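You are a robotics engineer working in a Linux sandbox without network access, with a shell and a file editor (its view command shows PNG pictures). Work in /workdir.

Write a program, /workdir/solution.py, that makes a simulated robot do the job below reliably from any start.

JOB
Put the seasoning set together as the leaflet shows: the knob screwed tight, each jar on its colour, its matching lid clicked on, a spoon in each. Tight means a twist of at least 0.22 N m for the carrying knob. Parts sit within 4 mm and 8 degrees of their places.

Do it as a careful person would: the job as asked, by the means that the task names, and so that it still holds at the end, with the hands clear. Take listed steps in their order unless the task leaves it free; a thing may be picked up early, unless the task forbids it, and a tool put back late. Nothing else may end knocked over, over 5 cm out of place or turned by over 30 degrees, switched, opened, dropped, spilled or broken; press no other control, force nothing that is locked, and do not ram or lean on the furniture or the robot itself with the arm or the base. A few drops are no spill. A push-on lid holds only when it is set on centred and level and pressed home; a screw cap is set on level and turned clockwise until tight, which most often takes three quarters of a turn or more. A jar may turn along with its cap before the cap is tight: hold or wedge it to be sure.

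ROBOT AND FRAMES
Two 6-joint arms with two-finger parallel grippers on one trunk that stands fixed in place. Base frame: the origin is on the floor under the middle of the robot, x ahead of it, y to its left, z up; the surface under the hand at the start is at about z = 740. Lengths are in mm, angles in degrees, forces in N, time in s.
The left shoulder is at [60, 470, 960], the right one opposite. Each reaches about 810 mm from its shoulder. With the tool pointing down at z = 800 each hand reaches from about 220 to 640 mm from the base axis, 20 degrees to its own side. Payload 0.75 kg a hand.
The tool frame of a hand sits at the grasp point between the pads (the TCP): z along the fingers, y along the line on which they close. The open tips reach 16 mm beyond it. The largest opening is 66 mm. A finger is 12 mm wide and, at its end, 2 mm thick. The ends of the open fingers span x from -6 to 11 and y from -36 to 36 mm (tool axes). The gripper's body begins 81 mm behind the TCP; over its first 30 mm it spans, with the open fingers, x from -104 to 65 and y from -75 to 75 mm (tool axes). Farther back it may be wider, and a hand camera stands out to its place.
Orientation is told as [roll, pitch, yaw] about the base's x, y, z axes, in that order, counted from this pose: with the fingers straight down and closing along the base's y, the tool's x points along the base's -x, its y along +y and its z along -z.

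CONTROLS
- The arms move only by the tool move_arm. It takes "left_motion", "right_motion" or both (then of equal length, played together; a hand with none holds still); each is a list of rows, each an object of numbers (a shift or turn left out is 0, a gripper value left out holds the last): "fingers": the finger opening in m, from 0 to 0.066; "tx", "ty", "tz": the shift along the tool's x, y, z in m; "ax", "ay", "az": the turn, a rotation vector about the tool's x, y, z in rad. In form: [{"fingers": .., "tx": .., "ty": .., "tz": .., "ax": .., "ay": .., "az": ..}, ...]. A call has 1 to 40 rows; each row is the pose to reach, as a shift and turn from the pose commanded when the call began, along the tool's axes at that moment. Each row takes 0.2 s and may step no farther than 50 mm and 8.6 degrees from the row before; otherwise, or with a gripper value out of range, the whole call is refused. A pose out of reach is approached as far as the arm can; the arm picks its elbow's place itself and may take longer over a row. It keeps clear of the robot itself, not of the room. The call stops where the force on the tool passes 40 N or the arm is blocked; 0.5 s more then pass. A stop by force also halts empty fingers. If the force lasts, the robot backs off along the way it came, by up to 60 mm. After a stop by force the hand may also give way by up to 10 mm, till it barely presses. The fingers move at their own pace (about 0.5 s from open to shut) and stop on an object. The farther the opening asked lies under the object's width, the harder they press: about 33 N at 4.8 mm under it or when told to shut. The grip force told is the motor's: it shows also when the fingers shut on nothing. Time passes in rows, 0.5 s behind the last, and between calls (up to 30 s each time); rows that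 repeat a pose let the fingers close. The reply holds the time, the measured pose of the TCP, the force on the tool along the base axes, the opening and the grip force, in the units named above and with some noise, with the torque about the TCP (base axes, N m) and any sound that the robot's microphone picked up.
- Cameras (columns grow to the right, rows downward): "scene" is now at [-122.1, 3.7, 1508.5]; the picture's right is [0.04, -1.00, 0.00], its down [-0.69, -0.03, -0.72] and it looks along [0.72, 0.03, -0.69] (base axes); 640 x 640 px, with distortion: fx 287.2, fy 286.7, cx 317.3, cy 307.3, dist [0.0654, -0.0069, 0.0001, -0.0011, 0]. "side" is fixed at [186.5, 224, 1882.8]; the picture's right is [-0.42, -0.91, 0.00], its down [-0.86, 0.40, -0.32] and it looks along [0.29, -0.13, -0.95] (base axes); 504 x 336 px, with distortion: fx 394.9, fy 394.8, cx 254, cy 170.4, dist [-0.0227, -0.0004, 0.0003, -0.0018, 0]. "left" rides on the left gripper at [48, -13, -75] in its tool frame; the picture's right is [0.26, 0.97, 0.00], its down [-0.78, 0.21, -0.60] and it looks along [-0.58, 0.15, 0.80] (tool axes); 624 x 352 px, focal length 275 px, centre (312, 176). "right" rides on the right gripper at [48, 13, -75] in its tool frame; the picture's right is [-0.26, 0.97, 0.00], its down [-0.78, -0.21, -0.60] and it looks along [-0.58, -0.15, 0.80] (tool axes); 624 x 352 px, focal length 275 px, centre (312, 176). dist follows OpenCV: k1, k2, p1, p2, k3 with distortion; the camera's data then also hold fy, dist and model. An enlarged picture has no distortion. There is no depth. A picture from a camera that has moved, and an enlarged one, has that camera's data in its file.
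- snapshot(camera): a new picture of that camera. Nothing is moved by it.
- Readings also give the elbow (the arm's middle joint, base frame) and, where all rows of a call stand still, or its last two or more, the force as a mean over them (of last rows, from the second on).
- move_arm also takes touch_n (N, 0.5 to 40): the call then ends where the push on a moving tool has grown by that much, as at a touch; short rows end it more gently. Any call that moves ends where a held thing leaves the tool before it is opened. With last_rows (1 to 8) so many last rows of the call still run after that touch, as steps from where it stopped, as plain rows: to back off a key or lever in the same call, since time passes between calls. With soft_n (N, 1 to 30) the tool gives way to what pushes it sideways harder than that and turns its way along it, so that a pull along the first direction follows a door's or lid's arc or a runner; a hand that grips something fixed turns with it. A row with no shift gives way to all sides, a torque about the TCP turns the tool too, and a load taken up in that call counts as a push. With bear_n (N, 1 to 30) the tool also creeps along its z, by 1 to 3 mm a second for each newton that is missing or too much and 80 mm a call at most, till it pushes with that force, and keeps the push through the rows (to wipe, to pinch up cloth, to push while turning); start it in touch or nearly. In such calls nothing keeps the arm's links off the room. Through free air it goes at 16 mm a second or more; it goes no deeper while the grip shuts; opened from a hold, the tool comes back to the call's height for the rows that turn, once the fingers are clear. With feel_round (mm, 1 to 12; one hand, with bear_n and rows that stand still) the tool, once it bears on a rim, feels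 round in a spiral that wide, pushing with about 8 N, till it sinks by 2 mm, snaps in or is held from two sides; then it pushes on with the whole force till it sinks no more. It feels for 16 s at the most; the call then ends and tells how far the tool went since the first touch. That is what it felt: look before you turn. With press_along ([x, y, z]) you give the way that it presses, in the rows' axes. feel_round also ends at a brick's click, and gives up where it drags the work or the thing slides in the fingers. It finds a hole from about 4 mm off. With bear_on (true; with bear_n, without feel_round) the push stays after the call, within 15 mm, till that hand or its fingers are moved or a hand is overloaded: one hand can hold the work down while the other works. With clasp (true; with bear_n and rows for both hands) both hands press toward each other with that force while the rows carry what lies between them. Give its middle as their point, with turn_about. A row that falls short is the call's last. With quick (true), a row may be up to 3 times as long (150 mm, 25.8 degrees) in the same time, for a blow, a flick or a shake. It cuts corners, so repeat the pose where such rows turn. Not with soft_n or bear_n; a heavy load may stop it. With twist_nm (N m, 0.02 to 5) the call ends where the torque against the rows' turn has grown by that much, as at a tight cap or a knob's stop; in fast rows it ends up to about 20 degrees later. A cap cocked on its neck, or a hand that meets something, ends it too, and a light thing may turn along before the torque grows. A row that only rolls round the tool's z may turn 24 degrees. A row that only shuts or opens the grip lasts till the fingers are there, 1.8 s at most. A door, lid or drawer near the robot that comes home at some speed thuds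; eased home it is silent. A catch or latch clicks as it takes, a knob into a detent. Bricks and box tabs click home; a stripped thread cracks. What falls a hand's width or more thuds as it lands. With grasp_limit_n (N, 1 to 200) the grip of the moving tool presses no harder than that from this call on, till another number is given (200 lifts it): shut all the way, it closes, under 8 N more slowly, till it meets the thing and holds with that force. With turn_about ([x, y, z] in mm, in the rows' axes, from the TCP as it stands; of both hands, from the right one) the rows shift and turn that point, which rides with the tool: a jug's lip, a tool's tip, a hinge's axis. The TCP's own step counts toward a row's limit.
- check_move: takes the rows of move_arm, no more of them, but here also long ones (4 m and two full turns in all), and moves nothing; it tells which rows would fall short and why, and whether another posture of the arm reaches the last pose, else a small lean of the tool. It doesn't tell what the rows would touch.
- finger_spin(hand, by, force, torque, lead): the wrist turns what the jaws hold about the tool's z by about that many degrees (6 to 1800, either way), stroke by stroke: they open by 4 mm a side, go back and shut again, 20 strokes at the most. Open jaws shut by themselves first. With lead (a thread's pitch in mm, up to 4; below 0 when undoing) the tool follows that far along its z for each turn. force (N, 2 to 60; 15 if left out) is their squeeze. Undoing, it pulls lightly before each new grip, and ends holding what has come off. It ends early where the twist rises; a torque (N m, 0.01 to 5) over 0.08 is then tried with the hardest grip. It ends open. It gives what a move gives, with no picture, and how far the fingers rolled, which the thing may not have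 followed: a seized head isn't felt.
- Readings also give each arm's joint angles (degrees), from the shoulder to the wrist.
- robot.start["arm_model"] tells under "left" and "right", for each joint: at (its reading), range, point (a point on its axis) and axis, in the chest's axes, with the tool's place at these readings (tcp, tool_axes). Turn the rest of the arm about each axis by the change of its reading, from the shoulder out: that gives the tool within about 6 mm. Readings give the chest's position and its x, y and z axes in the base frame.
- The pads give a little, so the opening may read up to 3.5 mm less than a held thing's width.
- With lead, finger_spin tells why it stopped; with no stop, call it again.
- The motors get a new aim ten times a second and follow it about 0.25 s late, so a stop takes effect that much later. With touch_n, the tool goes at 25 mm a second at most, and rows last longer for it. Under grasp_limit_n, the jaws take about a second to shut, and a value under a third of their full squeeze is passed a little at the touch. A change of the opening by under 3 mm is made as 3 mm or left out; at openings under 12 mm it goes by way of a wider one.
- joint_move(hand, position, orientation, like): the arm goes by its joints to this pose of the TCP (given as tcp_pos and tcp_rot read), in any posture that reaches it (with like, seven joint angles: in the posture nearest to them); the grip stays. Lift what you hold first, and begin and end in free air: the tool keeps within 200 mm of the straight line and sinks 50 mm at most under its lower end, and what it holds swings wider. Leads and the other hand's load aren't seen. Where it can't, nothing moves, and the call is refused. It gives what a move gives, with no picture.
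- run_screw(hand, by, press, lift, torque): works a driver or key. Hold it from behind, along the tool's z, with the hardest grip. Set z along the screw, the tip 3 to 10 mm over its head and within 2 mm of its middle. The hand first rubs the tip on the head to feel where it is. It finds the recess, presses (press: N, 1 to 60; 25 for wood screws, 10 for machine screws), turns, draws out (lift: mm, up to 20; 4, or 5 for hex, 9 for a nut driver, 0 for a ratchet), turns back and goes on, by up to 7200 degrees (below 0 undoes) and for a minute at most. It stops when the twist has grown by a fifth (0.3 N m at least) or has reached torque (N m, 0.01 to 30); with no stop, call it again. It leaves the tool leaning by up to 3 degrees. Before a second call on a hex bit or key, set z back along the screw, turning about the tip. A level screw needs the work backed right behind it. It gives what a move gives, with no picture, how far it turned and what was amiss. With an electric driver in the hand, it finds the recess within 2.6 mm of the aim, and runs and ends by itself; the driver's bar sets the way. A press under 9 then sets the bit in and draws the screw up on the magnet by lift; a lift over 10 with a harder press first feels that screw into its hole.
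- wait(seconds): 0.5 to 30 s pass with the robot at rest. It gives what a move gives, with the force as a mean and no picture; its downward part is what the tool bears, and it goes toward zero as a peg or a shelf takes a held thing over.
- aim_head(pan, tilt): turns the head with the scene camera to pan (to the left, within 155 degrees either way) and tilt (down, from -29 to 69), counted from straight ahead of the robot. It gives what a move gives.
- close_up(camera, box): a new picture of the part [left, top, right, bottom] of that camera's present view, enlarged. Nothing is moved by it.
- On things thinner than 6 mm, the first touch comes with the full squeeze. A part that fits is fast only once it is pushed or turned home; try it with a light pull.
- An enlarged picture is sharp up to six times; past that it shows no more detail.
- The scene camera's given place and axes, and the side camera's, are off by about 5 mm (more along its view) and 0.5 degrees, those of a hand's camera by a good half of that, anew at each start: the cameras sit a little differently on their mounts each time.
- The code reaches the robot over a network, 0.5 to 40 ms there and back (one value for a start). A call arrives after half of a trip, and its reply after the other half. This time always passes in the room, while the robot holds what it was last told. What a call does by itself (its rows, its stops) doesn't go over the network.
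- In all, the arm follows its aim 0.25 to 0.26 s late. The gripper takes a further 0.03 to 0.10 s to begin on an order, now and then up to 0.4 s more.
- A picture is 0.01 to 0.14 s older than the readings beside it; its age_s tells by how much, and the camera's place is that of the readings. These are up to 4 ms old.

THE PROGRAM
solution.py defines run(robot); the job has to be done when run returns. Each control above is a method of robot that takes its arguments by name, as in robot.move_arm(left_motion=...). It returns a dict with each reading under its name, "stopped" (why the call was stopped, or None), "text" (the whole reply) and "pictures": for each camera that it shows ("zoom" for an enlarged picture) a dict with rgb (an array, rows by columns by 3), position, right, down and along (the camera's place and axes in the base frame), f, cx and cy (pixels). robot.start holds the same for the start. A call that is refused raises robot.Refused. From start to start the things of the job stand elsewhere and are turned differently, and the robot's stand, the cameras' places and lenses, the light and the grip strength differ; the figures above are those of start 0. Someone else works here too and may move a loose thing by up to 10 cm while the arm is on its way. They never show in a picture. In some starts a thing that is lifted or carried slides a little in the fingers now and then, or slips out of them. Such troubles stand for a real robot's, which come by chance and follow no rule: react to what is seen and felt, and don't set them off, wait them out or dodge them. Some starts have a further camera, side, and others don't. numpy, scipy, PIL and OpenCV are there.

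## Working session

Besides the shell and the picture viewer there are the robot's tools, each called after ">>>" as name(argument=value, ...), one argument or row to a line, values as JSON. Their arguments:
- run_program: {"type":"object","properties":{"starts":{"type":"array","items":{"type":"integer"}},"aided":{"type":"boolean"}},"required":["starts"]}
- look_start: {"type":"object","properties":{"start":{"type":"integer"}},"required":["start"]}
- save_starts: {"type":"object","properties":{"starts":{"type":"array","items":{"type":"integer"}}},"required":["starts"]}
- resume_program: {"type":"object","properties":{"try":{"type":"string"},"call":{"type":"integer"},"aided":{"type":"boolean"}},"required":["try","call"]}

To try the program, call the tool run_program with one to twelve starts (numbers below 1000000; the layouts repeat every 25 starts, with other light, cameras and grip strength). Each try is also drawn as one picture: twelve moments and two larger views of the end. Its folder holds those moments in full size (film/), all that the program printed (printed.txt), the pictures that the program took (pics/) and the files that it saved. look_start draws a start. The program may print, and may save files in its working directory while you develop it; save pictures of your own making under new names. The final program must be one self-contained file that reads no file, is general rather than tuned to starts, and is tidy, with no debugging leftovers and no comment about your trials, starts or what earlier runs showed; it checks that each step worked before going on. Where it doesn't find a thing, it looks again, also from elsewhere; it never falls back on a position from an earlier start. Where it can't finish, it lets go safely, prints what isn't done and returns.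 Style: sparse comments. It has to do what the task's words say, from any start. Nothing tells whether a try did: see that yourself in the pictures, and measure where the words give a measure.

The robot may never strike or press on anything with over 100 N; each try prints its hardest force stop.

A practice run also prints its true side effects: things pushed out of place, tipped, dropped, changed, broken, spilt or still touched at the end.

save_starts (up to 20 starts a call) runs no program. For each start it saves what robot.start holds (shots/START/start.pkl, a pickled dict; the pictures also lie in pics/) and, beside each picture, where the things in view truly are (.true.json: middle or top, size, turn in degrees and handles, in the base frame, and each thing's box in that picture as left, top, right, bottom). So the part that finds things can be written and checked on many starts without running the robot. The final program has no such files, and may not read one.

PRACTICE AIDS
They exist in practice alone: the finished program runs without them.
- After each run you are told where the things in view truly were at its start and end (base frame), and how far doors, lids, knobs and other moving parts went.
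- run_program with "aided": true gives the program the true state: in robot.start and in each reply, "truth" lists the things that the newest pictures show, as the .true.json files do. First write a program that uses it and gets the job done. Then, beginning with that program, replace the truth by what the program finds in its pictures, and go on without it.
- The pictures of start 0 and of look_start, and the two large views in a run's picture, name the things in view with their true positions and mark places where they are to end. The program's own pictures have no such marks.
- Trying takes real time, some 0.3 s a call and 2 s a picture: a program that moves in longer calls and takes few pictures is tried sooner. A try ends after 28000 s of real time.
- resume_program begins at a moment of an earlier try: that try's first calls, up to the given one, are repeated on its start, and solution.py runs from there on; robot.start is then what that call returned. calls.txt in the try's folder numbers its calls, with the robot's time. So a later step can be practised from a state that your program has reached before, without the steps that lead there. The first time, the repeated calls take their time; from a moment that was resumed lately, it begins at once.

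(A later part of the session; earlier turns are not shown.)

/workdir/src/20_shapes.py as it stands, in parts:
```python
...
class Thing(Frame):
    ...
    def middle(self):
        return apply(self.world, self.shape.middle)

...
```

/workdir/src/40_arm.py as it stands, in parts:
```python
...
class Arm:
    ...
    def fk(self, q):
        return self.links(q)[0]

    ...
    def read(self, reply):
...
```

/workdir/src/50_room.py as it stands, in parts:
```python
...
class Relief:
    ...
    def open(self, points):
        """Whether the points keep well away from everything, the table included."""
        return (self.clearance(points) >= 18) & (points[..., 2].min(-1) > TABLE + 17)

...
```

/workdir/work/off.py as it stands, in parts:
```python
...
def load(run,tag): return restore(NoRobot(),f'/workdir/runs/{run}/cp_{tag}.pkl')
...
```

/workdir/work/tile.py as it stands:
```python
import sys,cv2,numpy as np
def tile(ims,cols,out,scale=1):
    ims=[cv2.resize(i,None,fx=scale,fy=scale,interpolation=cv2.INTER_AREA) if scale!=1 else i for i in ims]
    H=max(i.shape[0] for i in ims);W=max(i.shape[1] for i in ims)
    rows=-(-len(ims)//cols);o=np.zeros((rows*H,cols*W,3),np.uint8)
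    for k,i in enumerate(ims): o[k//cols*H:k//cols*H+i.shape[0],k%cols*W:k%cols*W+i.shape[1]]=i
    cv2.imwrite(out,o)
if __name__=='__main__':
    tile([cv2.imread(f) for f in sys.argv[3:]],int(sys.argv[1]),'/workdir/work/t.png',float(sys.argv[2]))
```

```bash
cd /workdir; cat src/30_vision.py src/35_search.py
```

```text
# ---------------------------------------------------------------- pictures and model fitting

# Hue against the table, its half width, and the least strength.
HUES = {'red': (-2, 18, 0.2), 'yellow': (84, 14, 0.33), 'green': (142, 16, 0.17), 'blue': (-124, 18, 0.24),
        'wood': (57, 13, 0.1)}


def ramp(x, zero, one):
    return np.clip((x - zero) / (one - zero), 0, 1)


def blur(image, sigma):
    return cv2.GaussianBlur(image.astype(np.float32), (0, 0), sigma)


def sample(image, uv):
    count = np.size(uv) // 2
    rows = np.resize(np.asarray(uv, np.float32), (count // 1024 + 1, 1024, 2))
    out = cv2.remap(image, rows, None, cv2.INTER_LINEAR, borderMode=cv2.BORDER_CONSTANT)
    return out.reshape((-1,) + image.shape[2:])[:count].reshape(np.shape(uv)[:-1] + image.shape[2:])


def camera_pose(picture):
    axes = np.array([picture[k] for k in ('right', 'down', 'along')], float).T
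    return pose(picture['position'], Rotation.from_matrix(axes).as_matrix())


def crop(uv, size, zoom):
    """The box, shaped like the picture and inside it, that holds these pixels."""
    size = np.array(size)
    lo, hi = np.clip(uv.min(0), 0, size), np.clip(uv.max(0), 0, size)
    span = np.round(size * np.clip(((hi - lo) / size).max(), 1 / zoom, 1))
    corner = np.clip((lo + hi - span) // 2, 0, size - span)
    return [int(v) for v in np.r_[corner, corner + span]]


def mosaic(tiles, f=1200.0):
    """Joins enlarged parts of one camera's view into one picture."""
    corners = np.array([[(np.array(c) - (t['cx'], t['cy'])) * f / t['f'] for c in ((0, 0), t['rgb'].shape[1::-1])]
                        for t in tiles])
    lo = corners[:, 0].min(0)
    width, height = (corners[:, 1].max(0) - lo).astype(int)
    rgb = np.zeros((height, width, 3), np.uint8)
    for tile, corner in zip(tiles, corners[:, 0]):
        scale = f / tile['f']
        cv2.warpAffine(np.asarray(tile['rgb']), np.c_[np.eye(2) * scale, corner - lo + (scale - 1) / 2],
                       (width, height), rgb, cv2.INTER_LINEAR, cv2.BORDER_TRANSPARENT)
    return {'rgb': rgb, 'f': f, 'cx': -lo[0], 'cy': -lo[1]}


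class View:
    """A picture, its camera's frame, and the gripper frames that may stand in the way."""

    def __init__(self, picture, camera, blockers=()):
        self.picture, self.rgb, self.camera, self.blockers = picture, np.asarray(picture['rgb']), camera, list(blockers)
        self.f, self.centre = float(picture['f']), np.array([picture['cx'], picture['cy']], float) - 0.5
        self.size = np.array(self.rgb.shape[1::-1])

    def project(self, points):
        P = apply(inv(self.camera.world), points)
        return P[..., :2] / np.maximum(P[..., 2:], 1.0) * self.f + self.centre

    def inside(self, uv, margin=3):
        return np.all((uv >= margin) & (uv <= self.size - 1 - margin), axis=-1)

    def on_level(self, uv, z):
        T = self.camera.world
        xy = (np.asarray(uv, float) - self.centre) / self.f
        ray = xy @ T[:3, :2].T + T[:3, 2]
        return T[:3, 3] + ray * ((z - T[2, 3]) / np.minimum(ray[..., 2:], -1e-3))

    def scale(self, point):
        return self.f / norm(point - self.camera.pos)

    def tensor(self):
        """Colour structure tensor of the picture's relative contrast."""
        image = blur(self.rgb, 0.9)
        level = blur(image.mean(2), 3.0) + 35
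        gx, gy = (cv2.Scharr(image, -1, 1 - k, k) / (32 * level[..., None]) for k in (0, 1))
        return np.dstack([(gx * gx).sum(2), (gx * gy).sum(2), (gy * gy).sum(2)])

    def colours(self):
        """How surely each pixel shows each colour, judged against the table near it."""
        logs = np.log(blur(self.rgb, 0.8) + 6)
        tone = np.dstack([logs[..., 0] - logs[..., 1], logs[..., 1] - logs[..., 2], logs.mean(2)])
        size = tuple(self.size)
        small = cv2.resize(tone, (160, 160 * size[1] // size[0]), interpolation=cv2.INTER_NEAREST)
        grid = np.stack(np.meshgrid(*map(np.arange, small.shape[1::-1])), -1) * size[0] / 160
        points = self.on_level(grid, TABLE)
        clear = self.visible(points.reshape(-1, 3), ()).reshape(grid.shape[:2])
        likely = clear & np.all(np.abs(points[..., :2] - (500, 30)) < (300, 570), -1)
        tones = np.vstack([small[likely], tone[size[1] // 4, size[0] // 2]]) / (1, 1, 8)
        table = tones[::7][np.argmax(cKDTree(tones).query_ball_point(tones[::7], 0.04, return_length=True))] * (1, 1, 8)
        for spread, reach in ((0.06, 8), (0.045, 4), (0.04, 3)):
            weight = (np.exp(-0.5 * norm((small - table) / (spread, spread, 0.3)) ** 2) * likely)[..., None]
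            table = (blur(small * weight, reach) + 0.02 * table) / (blur(weight, reach)[..., None] + 0.02)
        a, b, light = np.moveaxis(tone - cv2.resize(table.astype(np.float32), size), -1, 0)
        hue, vivid = np.arctan2(b, a) / DEG, np.hypot(a, b)
        maps = {name: ramp(np.abs(wrap(hue - middle)), width + 8, width) * ramp(vivid, least, least + 0.15)
                for name, (middle, width, least) in HUES.items()}
        maps['painted'] = sum(maps[name] for name in COLOURS)
        maps['wood'] = maps['wood'] * (1 - maps['yellow'])
        maps['black'] = ramp(light, -0.55, -0.9) * ramp(vivid, 0.45, 0.3)
        maps['white'] = ramp(b, -0.02, -0.06) * ramp(vivid, 0.25, 0.18) * ramp(light, -0.7, -0.45)
        maps['table'] = ramp(vivid, 0.14, 0.1)
        maps['clear'] = cv2.resize(cv2.erode(clear.astype(np.float32), np.ones((3, 3))), size) * (self.rgb.max(2) > 0)
        return {name: (image * maps['clear']).astype(np.float32) for name, image in maps.items()}

    def visible(self, points, bodies, gap=0.35, glass=True):
        """Which points are in the picture and not behind one of the bodies or a gripper."""
        eye = self.camera.pos
        seen = self.inside(self.project(points), -40) & ((points - eye) @ self.camera.axis > 20)
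        length, ray = norm(eye - points), unit(eye - points)
        for body in list(bodies) + self.blockers:
            shape, back = body.shape.opaque if glass else body.shape, inv(body.world)
            start, way = apply(back, points), ray @ back[:3, :3].T
            with np.errstate(divide='ignore', invalid='ignore'):
                a, b = (shape.lo - 6 - start) / way, (shape.hi + 6 - start) / way
            near = np.maximum(np.fmin(a, b).max(1), 0.5)
            far = np.minimum(np.fmax(a, b).min(1), length - 25)
            i = np.flatnonzero(seen & (far > near))
            if len(i):
                steps = near[i, None] + (far - near)[i, None] * np.linspace(0, 1, 36) ** 1.5
                depth = shape.distance(start[i, None] + way[i, None] * steps[..., None]).min(1)
                seen[i] = depth > (1.0 if body in self.blockers else -gap)
        return seen


def across(tensor, normal):
    """Squared contrast across edges with this normal, less what runs the wrong way."""
    nx, ny = normal[..., 0], normal[..., 1]
    a = tensor[..., 0] * nx * nx + 2 * tensor[..., 1] * nx * ny + tensor[..., 2] * ny * ny
    return np.maximum(3 * a - 2 * (tensor[..., 0] + tensor[..., 2]), 0)


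def trust(contrast2):
    return contrast2 / (contrast2 + 0.028 ** 2)


class Outline:
    """The edges of one body that one view should show."""

    def __init__(self, view, body, others=(), spacing=4.0):
        self.view, self.body = view, body
        T = body.world
        step = spacing / view.scale(apply(T, body.shape.middle))
        points, tangents = body.shape.edges(apply(inv(T), view.camera.pos), max(step, 0.7))
        seen = view.visible(apply(T, points), {body, *others} - set(view.blockers))
        self.points, self.tangents = points[seen], tangents[seen]
        self.place()

    def place(self):
        T = self.body.world
        self.xyz = apply(T, self.points)
        self.uv = self.view.project(self.xyz)
        along = unit(self.view.project(apply(T, self.points + 0.1 * self.tangents)) - self.uv)
        self.normal = along[:, ::-1] * (1, -1)

    def find_edges(self, reach, keep=4):
        """For each point, the offsets and strengths of the best edges along its normal."""
        offsets = np.arange(-np.ceil(reach) - 1, np.ceil(reach) + 1.1, 0.5)
        uv = self.uv[:, None] + self.normal[:, None] * offsets[:, None]
        c = across(sample(self.view.tensor, uv), self.normal[:, None]) * self.view.inside(uv, 1)
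        g = np.sqrt(c)
        left, mid, right = g[:, :-4], g[:, 2:-2], g[:, 4:]
        peak = (mid >= g[:, 1:-3]) & (mid > g[:, 3:-1]) & (left > 0) & (right > 0)
        strength = np.where(peak, trust(c[:, 2:-2]), 0)
        fine = np.clip((right - left) / np.maximum(2 * (2 * mid - left - right), 1e-9), -0.5, 0.5)
        best = np.argsort(-strength, 1)[:, :keep]
        return np.take_along_axis(offsets[2:-2] + fine, best, 1), np.take_along_axis(strength, best, 1)

    def support(self, within=1.3):
        """The share of the outline that lies on an edge in the picture."""
        self.place()
        shown = self.view.inside(self.uv)
        if shown.sum() < 6:
            return 0.0
        offset, strength = self.find_edges(3)
        return float((np.minimum(2 * strength, 1) * (np.abs(offset) < within)).max(1)[shown].mean())

    def slope(self, frame):
        """Pixels that each point moves along its normal per twist of the frame."""
        sign = (frame in self.body.chain()) - (frame in self.view.camera.chain())
        C, T = self.view.camera.world, frame.world
        P = apply(inv(C), self.xyz)
        pull = np.c_[self.normal, -(self.normal * P[:, :2]).sum(1) / P[:, 2]] * (self.view.f / P[:, 2:])
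        pull = pull @ C[:3, :3].T @ T[:3, :3]
        return sign * np.c_[pull, np.cross(apply(inv(T), self.xyz), pull)]


def support(outlines):
    counts = [o.view.inside(o.uv).sum() for o in outlines]
    return np.average([o.support() for o in outlines], weights=counts) if sum(counts) else 0.0


def best_shift(outlines, radius):
    """The shift in the picture, within the radius, that lays these outlines best on its edges."""
    view = outlines[0].view
    uv, normal = np.vstack([o.uv for o in outlines]), np.vstack([o.normal for o in outlines])
    cell = max(1.0, radius / 24)
    n = int(np.ceil(radius / cell))
    sector = np.round(np.arctan2(normal[:, 1], normal[:, 0]) / (np.pi / 8)).astype(int) % 8
    grid = np.stack(np.meshgrid(np.arange(-n, n + 1), np.arange(-n, n + 1)), -1).reshape(-1, 2) * cell
    score = np.zeros(len(grid))
    lo = np.clip(uv.min(0) - 1.4 * radius - 12, 0, view.size - 2).astype(int)
    hi = np.clip(uv.max(0) + 1.4 * radius + 12, lo + 2, view.size).astype(int)
    tensor = view.tensor[lo[1]:hi[1], lo[0]:hi[0]]
    for k in np.unique(sector):
        edge = trust(across(tensor, np.array([np.cos(k * np.pi / 8), np.sin(k * np.pi / 8)], np.float32)))
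        edge = blur(edge, 0.8 * cell + 0.4) - 0.7 * blur(edge, 3 * cell + 3)
        score += sample(edge, uv[sector == k, None] - lo + grid).sum(0)
    score *= 1 - 0.3 * (norm(grid) / radius) ** 2
    return grid[np.argmax(np.where(norm(grid) <= radius, score, 0))]


def freedom(shift, turn):
    """Twists of one standard deviation along and about a frame's own axes."""
    return np.diag(np.r_[np.broadcast_to(shift, 3), np.broadcast_to(turn, 3) * DEG])


def fit(groups, free, others=()):
    """Moves the free frames until the bodies' edges lie on those in the pictures.

    groups: (view, bodies, search radius in mm); free: frame -> its likely twists as columns.
    Returns the outlines and each frame's remaining covariance.
    """
    frames = list(free)
    start = {f: f.T.copy() for f in frames}
    ends = np.cumsum([0] + [free[f].shape[1] for f in frames])
    spans = {f: slice(a, b) for f, a, b in zip(frames, ends, ends[1:])}
    u, hessian = np.zeros(ends[-1]), np.eye(ends[-1])
    others = {*others, *(b for _, bodies, _ in groups for b in bodies)}

    def trace():
        sets = [[Outline(view, b, others) for b in bodies] for view, bodies, _ in groups]
        return [[o for o in outlines if len(o.points)] for outlines in sets]

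    def slopes(outline):
        return np.hstack([outline.slope(f) @ free[f] for f in frames])

    def solve(J, target, weight):
        H = J.T @ (J * weight[:, None]) + np.eye(len(u))
        return np.linalg.solve(H, J.T @ (weight * target) - u), H

    def advance(step):
        u[:] += step
        for f in frames:
            f.T = start[f] @ from_twist(free[f] @ u[spans[f]])

    rough = []
    for (view, bodies, radius), outlines in zip(groups, trace()):
        if radius and outlines:
            shift = best_shift(outlines, max(3.0, radius * view.scale(outlines[0].xyz.mean(0))))
            rough += [(slopes(o), o.normal @ shift) for o in outlines]
    if rough:
        J, target = np.vstack([r[0] for r in rough]), np.concatenate([r[1] for r in rough])
        advance(solve(J, target, np.full(len(J), 0.003))[0])
    outlines = []
    for retrace, widths in ((1, (7, 5, 4)), (0, (4, 3, 2.2)), (1, (2.2, 1.6, 1.2)), (0, (1.2, 1.0, 1.0))):
        if retrace:
            outlines = sum(trace(), [])
        if not outlines:
            break
        for o in outlines:
            o.place()
        J = np.vstack([slopes(o) for o in outlines])
        offset, strength = (np.vstack(a) for a in zip(*[o.find_edges(2.5 * widths[0]) for o in outlines]))
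        step = np.zeros(len(u))
        for width in np.repeat(widths, 3):
            w = strength * np.exp(-0.5 * ((offset - (J @ step)[:, None]) / width) ** 2)
            total = w.sum(1) + 1e-9
            step, hessian = solve(J, (w * offset).sum(1) / total, total / (total + 0.3) / (2 * width ** 2))
        advance(step)
    spread = np.linalg.inv(hessian)
    return outlines, {f: free[f] @ spread[spans[f], spans[f]] @ free[f].T for f in frames}


# ---------------------------------------------------------------- finding things

AREA = np.array([[170.0, -590.0], [790.0, 610.0]])
FOUND, SURE = 0.44, 0.6


def shown(views, colour, points, others=(), alike=()):
    """The share of the points that show the colour, of those not behind the others nor before what is alike."""
    found = seen = 0
    for view in views:
        uv, sight = view.project(points), 1
        if others:
            sight = view.visible(points, others, -1.0) & view.visible(view.on_level(uv, TABLE), alike, -1.5)
        found = found + (sample(view.colours[colour], uv) * sight).sum(-1)
        seen = seen + (sample(view.colours['clear'], uv) * sight).sum(-1)
    return found / (seen + 0.15 * points.shape[-2])


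def likeness(views, thing, T, others=()):
    """How much more the thing's colours show on it than round it, were it at T."""
    total = 0
    for colour, shape in thing.looks.items():
        core, halo = (apply(T, points) for points in shape.core_and_halo())
        alike = [o for o in others if colour in o.looks]
        alike += [Frame(o.world, None, SEAT_PATCHES) for o in others if colour in COLOURS and o.kind == 'stand']
        total = total + shown(views, colour, core, others, alike) - 0.7 * shown(views, colour, halo, others, alike)
    return total / len(thing.looks)


def overlap(thing, others):
    """How deep the thing reaches into any of the others; below zero where it touches none."""
    points = apply(thing.world, thing.shape.cloud(max(thing.shape.radius / 8, 2.0)))
    return -min([30.0] + [o.shape.distance(apply(inv(o.world), points)).min() for o in others
                         if norm(o.middle - thing.middle) < o.shape.radius + thing.shape.radius])


def refine(views, thing, others, shift=8.0, turn=None):
    """Fits a thing to the views, resting unless a turn is given; tells how well its edges and colours then agree."""
    views = [v for v in views if sample(v.colours['clear'], v.project(apply(thing.world, thing.shape.cloud(15.0)))).any()]
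    free = {v.camera.parent: freedom(2.5, 0.1) for v in views[1:]}
    free[thing] = thing.unturned(adjoint(pose(thing.shape.middle)) @ freedom(shift, turn)) if turn else thing.resting(shift)
    outlines, _ = fit([(v, [thing], shift) for v in views], free, others)
    faint = 0.75 if thing.kind == 'jar' else 1
    return float(np.sqrt(support(outlines) * max(likeness(views, thing, thing.world, others), 0) / faint))


def candidates(views, thing, stances, spots, step, others):
    """The few poses of the thing, in these stances on these spots, that its colours speak for most."""
    thing.T = stances[0]
    colour, shape = next(iter(thing.looks.items()))
    stances = shifted(stances, -apply(stances, shape.middle) * (1, 1, 0))
    probes = apply(stances[::len(stances) // 3 + 2], shape.core_and_halo()[0][:8])
    spots = spots[np.max([shown(views, colour, points + spots[:, None]) for points in probes], 0) > 0.2]
    poses = shifted(stances[:, None], spots)
    scores, poses = np.concatenate([likeness(views, thing, row) for row in poses]), poses.reshape(-1, 4, 4)
    marks = apply(poses, thing.shape.middle + np.outer((-0.3, 0.3), UP) * thing.shape.hi[2]).reshape(-1, 6)
    rough = []
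    for _ in range(60):
        if scores.max(initial=0) < 0.1:
            break
        i = np.argmax(scores)
        scores[norm(marks - marks[i]) < 4 * step] = 0
        thing.T = poses[i]
        if overlap(thing, others) < 4 + step / 2:
            rough.append((likeness(views, thing, thing.T, others) * thing.odds(), thing.T))
    rough.sort(key=lambda r: -r[0])
    return [T for score, T in rough[:5] if score > max(0.7 * rough[0][0], 0.05)]


def search(views, thing, others, surface):
    """Looks for the thing all over the table; leaves it at the best match and tells how good that is."""
    step = max(3.0, thing.shape.radius / 14)
    spots = np.stack(np.meshgrid(*(np.arange(a, b, step) for a, b in AREA.T), [TABLE]), -1).reshape(-1, 3)
    spots = spots[grown(surface, 12)[cells(spots)] > 0]
    for board in others:
        if board.kind in ('peg board', 'stand', 'guard') and thing.kind not in PERIODS:
            hi = board.shape.boxes[0][1]
            spots[np.all(np.abs(apply(inv(board.world), spots)[:, :2]) < hi[:2], 1), 2] = board.pos[2] + hi[2]
    best = 0.0, thing.T
    for way, stances in enumerate(thing.stances()):
        usual = way == 0 or thing.kind == 'spoon'
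        for thing.T in candidates(views, thing, stances, spots, step, others) if usual or best[0] < SURE else ():
            score = refine(views, thing, others, 1.5 * step) * (1 if usual else 0.85) * thing.odds()
            if score > best[0] and overlap(thing, others) < 5:
                best = score, thing.T
    score, thing.T = best
    return score


def settle(views, thing, others):
    """Finds how a thing near its supposed place stands, lies or leans; tells how good the match is."""
    stable, k = np.concatenate(thing.stances())[:, :3, :3], np.arange(201)
    turns = np.concatenate([stable, rot(2, 137.5 * k) @ rot(1, np.arccos(1 - k / 100) / DEG)])
    poses, each = pose(thing.middle, turns) @ pose(-thing.shape.middle), np.arange(len(turns))
    steps, rim = np.array(list(itertools.product((0, -1, 1), repeat=3))), thing.shape.cloud(6.0)
    for size in (16, 12, 8, 6, 4, 2, 2):
        trials, thing.T = shifted(poses[:, None], size * steps), poses[-1]
        sunk = TABLE - apply(poses, rim)[..., 2].min(1, keepdims=True) - size * steps[:, 2]
        scores = likeness(views, thing, trials) - 0.03 * np.maximum(sunk - 2, 0) - 0.001 * np.abs(sunk)
        poses, scores = trials[each, scores.argmax(1)], scores.max(1)
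    tool, results = views[1].camera.parent, []
    last, scores[0] = tool.T, 1
    for k in range(70):
        if k >= 30 and max(r[0] for r in results) > SURE:
            break
        among = (each < len(stable)) == (k < 18)
        i = np.argmax(np.where(among, scores, -2))
        if scores[i] > -1:
            thing.T, tool.T = poses[i], last
            scores[among & (angle_between(turns[:, :, 2], thing.axis) < 22)] = -1
            for shift in (5, 2):
                score = refine(views, thing, others, shift, 2 * shift)
            sunk = max(TABLE - apply(thing.T, rim)[:, 2].min(), overlap(thing, others))
            leaning = np.abs(np.arccos(stable[:, 2, 2]) / DEG - angle_between(thing.axis, UP)).min() > 10
            score += 0.04 * thing.upright - 0.06 * leaning - 0.02 * max(sunk - 4, 0) - 0.012 * np.clip(-sunk - 5, 0, 10)
            results.append((score, thing.T))
    score, thing.T = max(results, key=lambda r: r[0])
    if thing.axis[2] > 0.98 and thing.pos[2] < TABLE + 4 and thing.kind != 'spoon':
        thing.T = flat(*thing.middle[:2])
    return score
```

```bash
cd /workdir; ls runs | tail -30; cat runs/041_start50/printed.txt | head -40; grep -n "" runs/041_start50/log.txt | sed -n 30,75p | cut -c1-200; cat work/mv.py
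```

```text
032_start34
033_start25
033_start26
033_start27
033_start30
033_start34
033_start37
034_start30
035_start30
036_start28
036_start29
036_start31
036_start32
036_start33
036_start35
037_start31
038_start29
039_start25
039_start26
039_start30
039_start36
039_start38
039_start39
040_start26
041_start50
041_start52
041_start55
041_start61
041_start63
041_start64
[92] STOP stopped in row 8 (right hand): the held thing left the tool; the commanded pose is now the
Trouble with moving the stand: the right arm did not get through: stopped in row 8 (right hand): the held thing left the tool; the commanded pose is now the measured one.
  [93] [94] SOUND crash
Trouble with yellow jar: the yellow jar is nowhere to be seen.
  [470] Trouble with yellow jar: the yellow jar is nowhere to be seen.
  [526] Trouble with yellow jar: the yellow jar is nowhere to be seen.
  [582] Trouble with yellow jar: the yellow jar is nowhere to be seen.
  [636] Trouble with yellow jar: the yellow jar is nowhere to be seen.
  [692] Trouble with yellow jar: the yellow jar is nowhere to be seen.
  [748] Trouble with yellow jar: the yellow jar is nowhere to be seen.
['yellow jar', 'green jar', 'blue jar', 'red lid', 'yellow lid', 'green lid', 'blue lid', 'spoon in the red jar', 'spoon in the yellow jar', 'spoon in the green jar', 'spoon in the blue jar'] real 1310
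30:[41] calibrate 0.89 0.86 0.8 0.91 0.0 0.84 0.0 0.12 0.18
31:[44] calibrate 0.85 0.88 0.76 0.67 0.45 0.75 0.76 0.0 0.0
32:[46] calibrate 0.84 0.8 0.79
33:[48] calibrate 0.78 0.6 0.59 0.81 0.8 0.9 0.85 0.72 0.42 0.49 1.0 0.25 0.86
34:[58] found spoon 0.59 [631. 350. 756.]
35:== finding_the_stand call 58 t=110.0 real=156 incalls=106
36:[62] examine spoon 0.58 0.51 [564. 542. 750.] [-0.25 -0.95 -0.17]
37:[62] examine spoon 0.46 0.51 [564. 542. 750.] [-0.25 -0.95 -0.17]
38:[66] examine spoon 0.72 0.67 [635. 352. 752.] [-0.39 -0.89 -0.23]
39:[66] examine spoon 0.14 0.67 [635. 352. 752.] [-0.39 -0.89 -0.23]
40:== finding_the_parts call 66 t=139.3 real=180 incalls=123
41:[66] station [ 400. -100.] ['red lid', 'yellow jar', 'long spacer', 'short spacer'] [-11.33 -11.49]
42:[66] relocate red lid right lid 0.2
43:[69] sight red lid 0.71 [0.8 0.2 0. ]
44:[71] sight red lid 0.79 [-0.4 -0.3 -0.3]
45:[74] gripped red lid 51.5 [1.  2.9 1.5]
46:[76] hold red lid 0.89 [-0.  -0.   0.5  0.1 -0.5 -0. ]
47:[78] hold red lid 0.94 [-0.  -0.   0.  -0.1  0.  -0. ]
48:[82] relocate yellow jar right jar 0.9
49:[84] sight yellow jar 0.69 [ 0.1  0.3 -0.4]
50:[86] sight yellow jar 0.7 [-0.2 -0.4 -0.2]
51:[89] gripped yellow jar 51.2 [-0.8  0.2  1.1]
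52:[91] hold yellow jar 0.7 [ 0.1  0.2  1.3  0.3  0.1 -0. ]
53:[92] STOP stopped in row 8 (right hand): the held thing left the tool; the commanded pose is now the measured one
54:** FAILED Mishap('the right arm did not get through: stopped in row 8 (right hand): the held thing left the tool; the commanded pose is now the measured one')
55:** recover
56:== rec1 call 93 t=176.1 real=214 incalls=153
57:[94] SOUND crash
58:[102] station [ 400. -100.] ['long spacer', 'short spacer'] [-11.14 -11.31]
59:[102] relocate long spacer right long spacer 0.8
60:[104] sight long spacer 0.8 [ 0.2 -0.2 -1.3]
61:[106] sight long spacer 0.79 [ 0.2  0.1 -0.6]
62:[109] gripped long spacer 17.2 [0.8 1.5 4.2]
63:[111] hold long spacer 0.94 [-0.9 -0.2  1.5  0.   0.7 -0. ]
64:[113] hold long spacer 0.88 [-0.2 -0.  -0.  -0.   0.2  0. ]
65:[117] relocate short spacer right short spacer 1.1
66:[120] sight short spacer 0.69 [ 0.3  0.2 -0.2]
67:[122] sight short spacer 0.69 [-0.   0.1 -0.7]
68:[125] gripped short spacer 16.2 [-0.   0.4  0.2]
69:[127] hold short spacer 0.71 [ 0.1 -0.2 -0.5 -1.1  0.4  0. ]
70:[129] hold short spacer 0.86 [ 0.1  0.1 -2.3 -0.4  0.1  0. ]
71:[133] fetch stand ('right', 3.4, array([ 0.36,  0.47, -0.81]))
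72:[136] sight stand 0.86 [ 1.3  1.2 -0.6]
73:[138] sight stand 0.91 [-0.1 -0.2 -0.5]
74:[141] gripped stand 7.6 [1.6 1.9 3.8]
75:   true stand [499. -29. -89.] est [498.4 -26.9]
import pickle,sys,numpy as np
np.set_printoptions(precision=2,suppress=True,linewidth=220,floatmode='fixed',sign=' ')
M=pickle.load(open(f'runs/{sys.argv[1]}/moves.pkl','rb'));a,b=map(int,sys.argv[2:4])
for m in M:
    if a<=m['n']<=b: print(m['n'],m['side'][0],f"{m['rows']:2d} t{m['t']:.1f}",'e',m['goal']-m['q'],''.join('-0+'[int(w)+1] for w in m['way']),'miss',m['miss'].round(1),'F',np.round(m['F']).astype(int),'w',m['w'])
```

```bash
cd /workdir; cat > /tmp/a.py <<'E'
exec(open('/workdir/work/off.py').read())
M=pickle.load(open('/workdir/runs/041_start50/moves.pkl','rb'))
job=load('041_start50','finding_the_parts')
for m in M:
    if 86<=m['n']<=93:
        a=job.right if m['side']=='right' else job.left
        print(m['n'],m['side'],m['rows'],m['t'],a.fk(m['q'])[:3,3].round(),m['q'].round())
print([(t.name,t.middle.round()) for t in job.things])
E
python3 /tmp/a.py; grep -h "STOP.*left the tool\|SOUND [^s]" runs/03[3-9]*/log.txt runs/04*/log.txt | cut -c1-80 | head -40; ls runs/041_start50 | grep -v "^n0" | head -30
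```

```text
87 right 4 169.9 [344.   5. 803.] [59. 51. 59. -0. 70. -1.]
88 right 1 170.8 [344.   5. 801.] [59. 51. 59. -0. 70. -1.]
89 right 1 171.5 [344.   5. 802.] [59. 51. 59. -0. 70. -1.]
90 right 3 172.7 [344.   4. 821.] [59. 50. 57. -0. 73. -1.]
92 right 19 175.3 [ 451. -106.  842.] [43. 43. 65. -0. 71. -2.]
[('stand', array([510., -14., 817.])), ('rack', array([497., 347., 770.])), ('guard', array([517., 189., 753.])), ('peg board', array([360., 212., 751.])), ('red lid', array([ 525., -176.,  747.])), ('yellow lid', array([ 330., -387.,  747.])), ('green lid', array([ 638., -342.,  746.])), ('blue lid', array([ 383., -256.,  747.])), ('red jar', array([ 432., -365.,  775.])), ('yellow jar', array([343.,   3., 775.])), ('green jar', array([684., -81., 775.])), ('blue jar', array([ 623., -202.,  774.])), ('knob', array([375.,  79., 756.])), ('long spacer', array([343., -74., 775.])), ('spoon', array([676., 298., 754.])), ('spoon', array([419., 462., 755.])), ('spoon', array([564., 542., 750.])), ('short spacer', array([ 308., -145.,  751.])), ('spoon', array([635., 352., 752.]))]
[122] STOP stopped in row 8 (right hand): the held thing left the tool; the comm
[455] STOP stopped in row 5 (right hand): the held thing left the tool; the comm
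[474] STOP stopped in row 3 (right hand): the held thing left the tool; the comm
[840] STOP stopped in row 4 (right hand): the held thing left the tool; the comm
[916] STOP stopped in row 3 (right hand): the held thing left the tool; the comm
[478] STOP stopped in row 5 (right hand): the held thing left the tool; the comm
[123] STOP stopped in row 1 (left hand): the held thing left the tool; the comma
[440] STOP stopped in row 5 (right hand): the held thing left the tool; the comm
[202] STOP stopped in row 3 (left hand): the held thing left the tool; the comma
[151] STOP stopped in row 4 (right hand): the held thing left the tool; the comm
[92] STOP stopped in row 8 (right hand): the held thing left the tool; the comma
[94] SOUND crash
[182] STOP stopped in row 5 (left hand): the held thing left the tool; the comma
[346] STOP stopped in row 5 (left hand): the held thing left the tool; the comma
calls.txt
cp_finding_the_parts.pkl
cp_finding_the_stand.pkl
cp_guard.pkl
cp_knob.pkl
cp_long_spacer.pkl
cp_moving_the_stand.pkl
cp_rec1.pkl
cp_rec2.pkl
cp_rec3.pkl
cp_rec4.pkl
cp_rec5.pkl
cp_rec6.pkl
cp_rec7.pkl
cp_red_jar.pkl
cp_short_spacer.pkl
film
film.png
log.txt
map_finding_the_parts.png
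map_finding_the_stand.png
map_guard.png
map_knob.png
map_long_spacer.png
map_moving_the_stand.png
map_rec1.png
map_rec2.png
map_rec3.png
map_rec4.png
map_rec5.png
```

View /workdir/runs/041_start50/map_finding_the_parts.png

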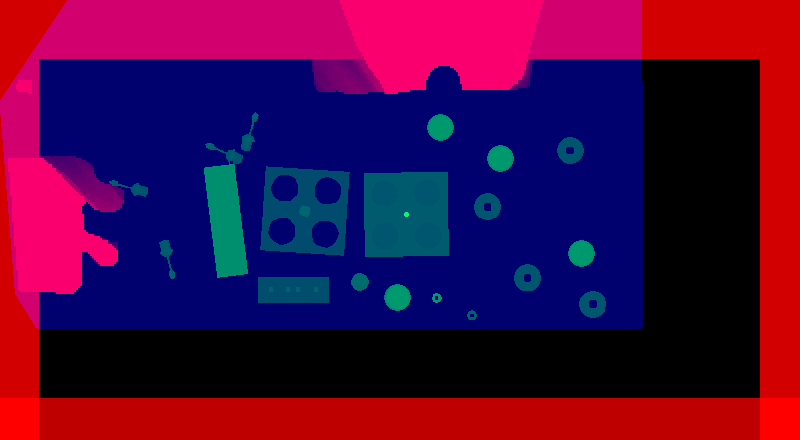

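```bash
cd /workdir; for r in 55 63; do echo == $r; grep -n -B16 "held up" runs/041_start$r/log.txt | cut -c1-170; done
```

```text
== 55
212-[413] hold green jar 0.75 [-0.1 -0.  -0.  -0.   0.1  0. ]
213-[417] fetch green jar ('right', 14.5, array([ 0.,  0., -1.]))
214-[419] sight green jar 0.7 [-0.9  0.  -0.6]
215-[421] sight green jar 0.7 [ 0.3  0.1 -1.5]
216-[424] gripped green jar 51.2 [0.6 0.3 0.4]
217-[426] hold green jar 0.75 [-0.  -0.2  0.5 -0.1  0.2  0. ]
218-[429] hold green jar 0.75 [-0.2 -0.   0.2 -0.   0.2  0. ]
219-[432] measure green jar 0.35 0.67 0.65 0.8 0.15 0.7 [ 0.1 -0.3 -0.7  0.1  0.1 -0.3]
220-[432] measure green jar 0.84 0.75 0.64 0.3 0.55 0.93 0.56 [ 0.1 -0.3 -0.7  0.1  0.1 -0.3]
221-[433] stage 16 [-0.9  0.9  2.6]
222-[434] stage 10 [-0.  -0.  -0.5]
223-[436] measure green jar 0.48 0.69 0.57 0.57 0.22 0.7 [-0.1 -0.7  1.5 -0.1  0.5  0.2]
224-[436] measure green jar 0.83 0.75 0.61 0.23 0.53 0.86 0.58 [-0.1 -0.7  1.5 -0.1  0.5  0.2]
225-[437] stage 5 [ 0.9 -0.2  0. ]
226-[438] in [0.7 0.9 3.7]
227-[439] down 9 [ 6.9  1.  15.3]
228:** FAILED Mishap('the green jar is held up on its way in')
--
259-[503] sight blue jar 0.66 [ 0.6  0.1 -0.2]
260-[506] gripped blue jar 51.2 [-0.2 -0.2  0.5]
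261-[508] hold blue jar 0.8 [-1.2  0.8 -9.1  0.4  0.4  0. ]
262-[510] hold blue jar 0.76 [-0.   0.9 -5.7  1.2 -0.4  0. ]
263-[513] swing [0.5  0.3  0.34 0.36 0.41 0.25 0.36 0.18 0.26 0.16 0.1 ] [0. 0. 0. 0. 0. 0.]
264-[513] measure blue jar 0.63 0.67 0.57 0.0 0.58 0.0 0.63 0.83 [ 0.9 -0.6 -2.9  0.1 -0.5 -0.1]
265-[513] measure blue jar 0.78 0.72 0.63 0.49 0.58 0.53 0.83 0.25 [ 0.9 -0.6 -2.9  0.1 -0.5 -0.1]
266-[514] stage 16 [0.4 0.3 1.6]
267-[515] stage 10 [-0.7  0.8  1.2]
268-[517] swing [0.5  0.29 0.23 0.25 0.25 0.24 0.2  0.15 0.18 0.18 0.11] [0. 0. 0. 0. 0. 0.]
269-[517] measure blue jar 0.54 0.7 0.58 0.0 0.61 0.0 0.67 0.77 [-1.1  0.6  0.7 -0.1 -0.8 -0.2]
270-[517] measure blue jar 0.79 0.69 0.6 0.44 0.62 0.57 0.83 0.23 [-1.1  0.6  0.7 -0.1 -0.8 -0.2]
271-[518] stage 5 [-0.6  1.4  0.5]
272-[519] in [0.7 0.1 1.7]
273-[520] down 9 [ 2.1 -0.4  1.6]
274-[521] down -2 [ 3.2  0.1 10.8]
275:** FAILED Mishap('the blue jar is held up on its way in')
== 63
211-[411] sight green jar 0.75 [-0.3 -1.  -0.9]
212-[414] gripped green jar 51.2 [0.6 0.8 0. ]
213-[416] hold green jar 0.78 [ 2.7 -0.3 -9.1  0.1 -1.5  0. ]
214-[418] hold green jar 0.8 [ 0.  -1.2 -1.8 -0.8 -0.4  0. ]
215-[421] swing [0.5  0.21 0.38 0.21 0.25 0.26 0.25 0.16 0.19 0.23 0.23] [0. 0. 0. 0. 0. 0.]
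216-[421] measure green jar 0.63 0.73 0.67 0.24 0.87 0.59 0.81 [-0.6 -3.3 -3.  -1.2  0.   0.3]
217-[421] measure green jar 0.65 0.82 0.75 0.7 0.73 0.95 0.2 [-0.6 -3.3 -3.  -1.2  0.   0.3]
218-[422] stage 16 [-1.1  0.2  0.5]
219-[423] stage 10 [0.8 1.1 2.6]
220-[425] swing [0.5  0.37 0.36 0.37 0.23 0.27 0.21 0.16 0.2  0.18 0.16] [0. 0. 0. 0. 0. 0.]
221-[425] measure green jar 0.64 0.72 0.7 0.69 0.85 0.65 0.7 [ 1.   2.8 -7.5 -0.1 -0.8 -0.1]
222-[425] measure green jar 0.69 0.81 0.76 0.73 0.67 0.93 0.34 [ 1.   2.8 -7.5 -0.1 -0.8 -0.1]
223-[426] stage 5 [-0.9 -0.  -0.1]
224-[427] in [0.4 0.3 1. ]
225-[428] down 9 [0.9 0.7 4.8]
226-[429] down -2 [ 1.9 -0.4 14.7]
227:** FAILED Mishap('the green jar is held up on its way in')
```

```bash
cd /workdir; ls runs/041_start55/n05[01]* runs/041_start63/n04[12]*; python3 work/tile.py 3 0.8 runs/041_start55/n0503* runs/041_start55/n0508* runs/041_start55/n0510* runs/041_start55/n0517* runs/041_start63/n0416* runs/041_start63/n0421* runs/041_start63/n0425*
```

```text
runs/041_start55/n0501_2.jpg
runs/041_start55/n0503_3.jpg
runs/041_start55/n0508_4.jpg
runs/041_start55/n0510_5.jpg
runs/041_start55/n0513_6.jpg
runs/041_start55/n0513_7.jpg
runs/041_start55/n0517_8.jpg
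runs/041_start55/n0517_9.jpg
runs/041_start63/n0411_8.jpg
runs/041_start63/n0416_9.jpg
runs/041_start63/n0418_0.jpg
runs/041_start63/n0421_1.jpg
runs/041_start63/n0421_2.jpg
runs/041_start63/n0425_3.jpg
runs/041_start63/n0425_4.jpg
```

View /workdir/work/t.png

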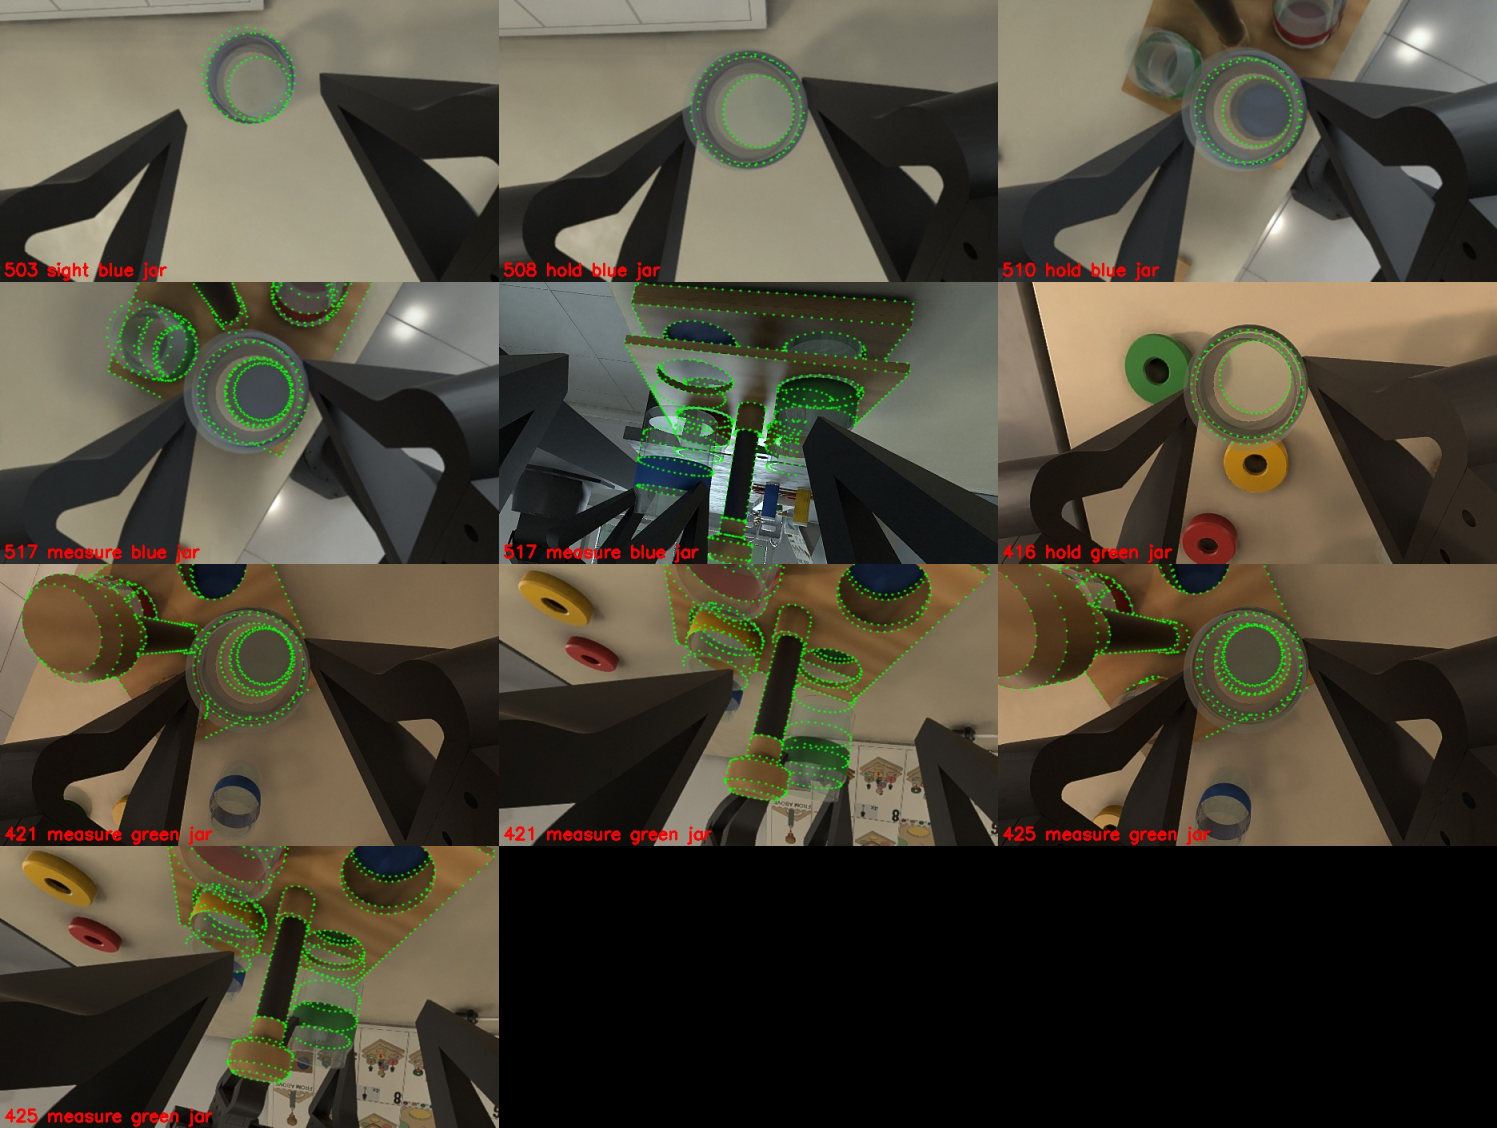

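```bash
cd /workdir; python3 - <<'E'
import cv2,numpy as np
a=cv2.imread('runs/041_start55/n0517_9.jpg');b=cv2.imread('runs/041_start63/n0425_4.jpg');c=cv2.imread('runs/041_start55/n0517_8.jpg');d=cv2.imread('runs/041_start63/n0425_3.jpg')
print(a.shape)
f=lambda im,x,y:cv2.resize(im[y:y+240,x:x+240],None,fx=2.6,fy=2.6,interpolation=cv2.INTER_CUBIC)
cv2.imwrite('work/t.png',np.vstack([np.hstack([f(a,110,70),f(b,290,60)]),np.hstack([f(c,190,10),f(d,190,10)])]))
E
python3 work/mv.py 041_start55 514 522;  python3 work/mv.py 041_start63 422 430;python3 work/mv.py 041_start55 433 440
```

```text
(352, 624, 3)
514 r  4 t750.6 e [-0.02  0.23 -0.10  0.09  0.06 -0.11] -+-+-- miss [ 0.20  0.00  1.60] F [ -6 -12   1] w 51.2
515 r  4 t751.9 e [-0.16  0.24 -0.20  0.07  0.10 -0.43] ++++-+ miss [-1.00  0.50  1.20] F [ 2  3  4] w 51.2
518 r  4 t755.3 e [-0.10  0.03  0.08 -0.05  0.08  0.11] +-+--+ miss [-0.60  1.10  0.50] F [ 5 12 -3] w 51.2
519 r 13 t758.4 e [ 0.17  0.16  0.11 -0.18 -0.09  0.02] -++--+ miss [ 0.90 -0.20  1.70] F [ 1  2  2] w 51.2
520 r  5 t759.9 e [ 0.18  0.28 -0.19  0.13  0.20 -0.23] -++--+ miss [ 1.70 -0.70  1.60] F [-1 -3  3] w 51.2
521 r  7 t761.8 e [ 0.03  1.00  0.20  0.57 -0.74  0.74] -++--+ miss [  2.40   0.10  10.80] F [-2 -2 14] w 51.2
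522 l 21 t766.6 e [-0.56  0.58 -0.52  0.14  0.30 -0.53] +-+++- miss [-2.40  1.30 -0.10] F [ 6  1  1] w 65.6
422 r  5 t650.8 e [-0.09 -0.02  0.12  0.04 -0.30  0.17] --++-- miss [-1.00  0.30  0.50] F [12  9 -1] w 51.2
423 r  4 t652.2 e [-0.06  0.38 -0.17  0.02  0.30 -0.02] -+++-- miss [ 0.30  0.80  2.60] F [ 2  2  2] w 51.2
426 r  4 t655.3 e [-0.12  0.30 -0.55  0.10  0.38 -0.02] -+-++- miss [-1.10  0.00 -0.10] F [-12  -9  -1] w 51.2
427 r 13 t658.5 e [ 0.06  0.24 -0.27 -0.13  0.24  0.35] -+++-- miss [ 0.20 -0.10  1.00] F [ 0  0  2] w 51.2
428 r  5 t660.0 e [ 0.18  0.62 -0.29 -0.38  0.05  0.45] -+++-- miss [ 0.60 -0.10  4.80] F [ 1 -1  8] w 51.2
429 r  7 t662.0 e [ 0.50  1.50 -0.09 -0.62 -0.98  0.58] -+++-- miss [ 1.70 -1.70 14.60] F [-1 -4 20] w 51.2
430 l 26 t667.8 e [ 0.08  0.49  0.23 -0.07 -0.17  0.18] +-+-++ miss [-0.30 -0.30  3.40] F [ 7  2  1] w 66.0
433 r  6 t636.8 e [-0.09  0.33 -0.10 -0.09 -0.07  0.18] ++++-- miss [-1.00  0.70  2.60] F [-3 -2  2] w 51.2
434 r  4 t638.1 e [ 0.07 -0.19  0.26 -0.15 -0.23  0.26] -+++-- miss [ 0.20 -0.00 -0.40] F [-1  0  3] w 51.2
437 r  4 t640.0 e [ 0.06  0.30 -0.56  0.07  0.63  0.28] -+++-- miss [ 0.60 -0.50  0.00] F [ 2  3  2] w 51.2
438 r 13 t643.1 e [ 0.03  0.35  0.07 -0.08 -0.09  0.21] ++++-- miss [ 0.50  0.60  3.70] F [  6   5  10] w 51.2
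439 r  5 t644.6 e [ 0.49  1.42  0.32 -0.07 -0.28  0.02] ++++-- miss [ 5.90 -0.20 15.20] F [  5   3  17] w 51.2
440 l 17 t648.6 e [-0.13  0.44 -0.15 -0.09  0.05 -0.18] +-+++- miss [-1.30  0.40  1.20] F [ 7  2  2] w 65.6
```

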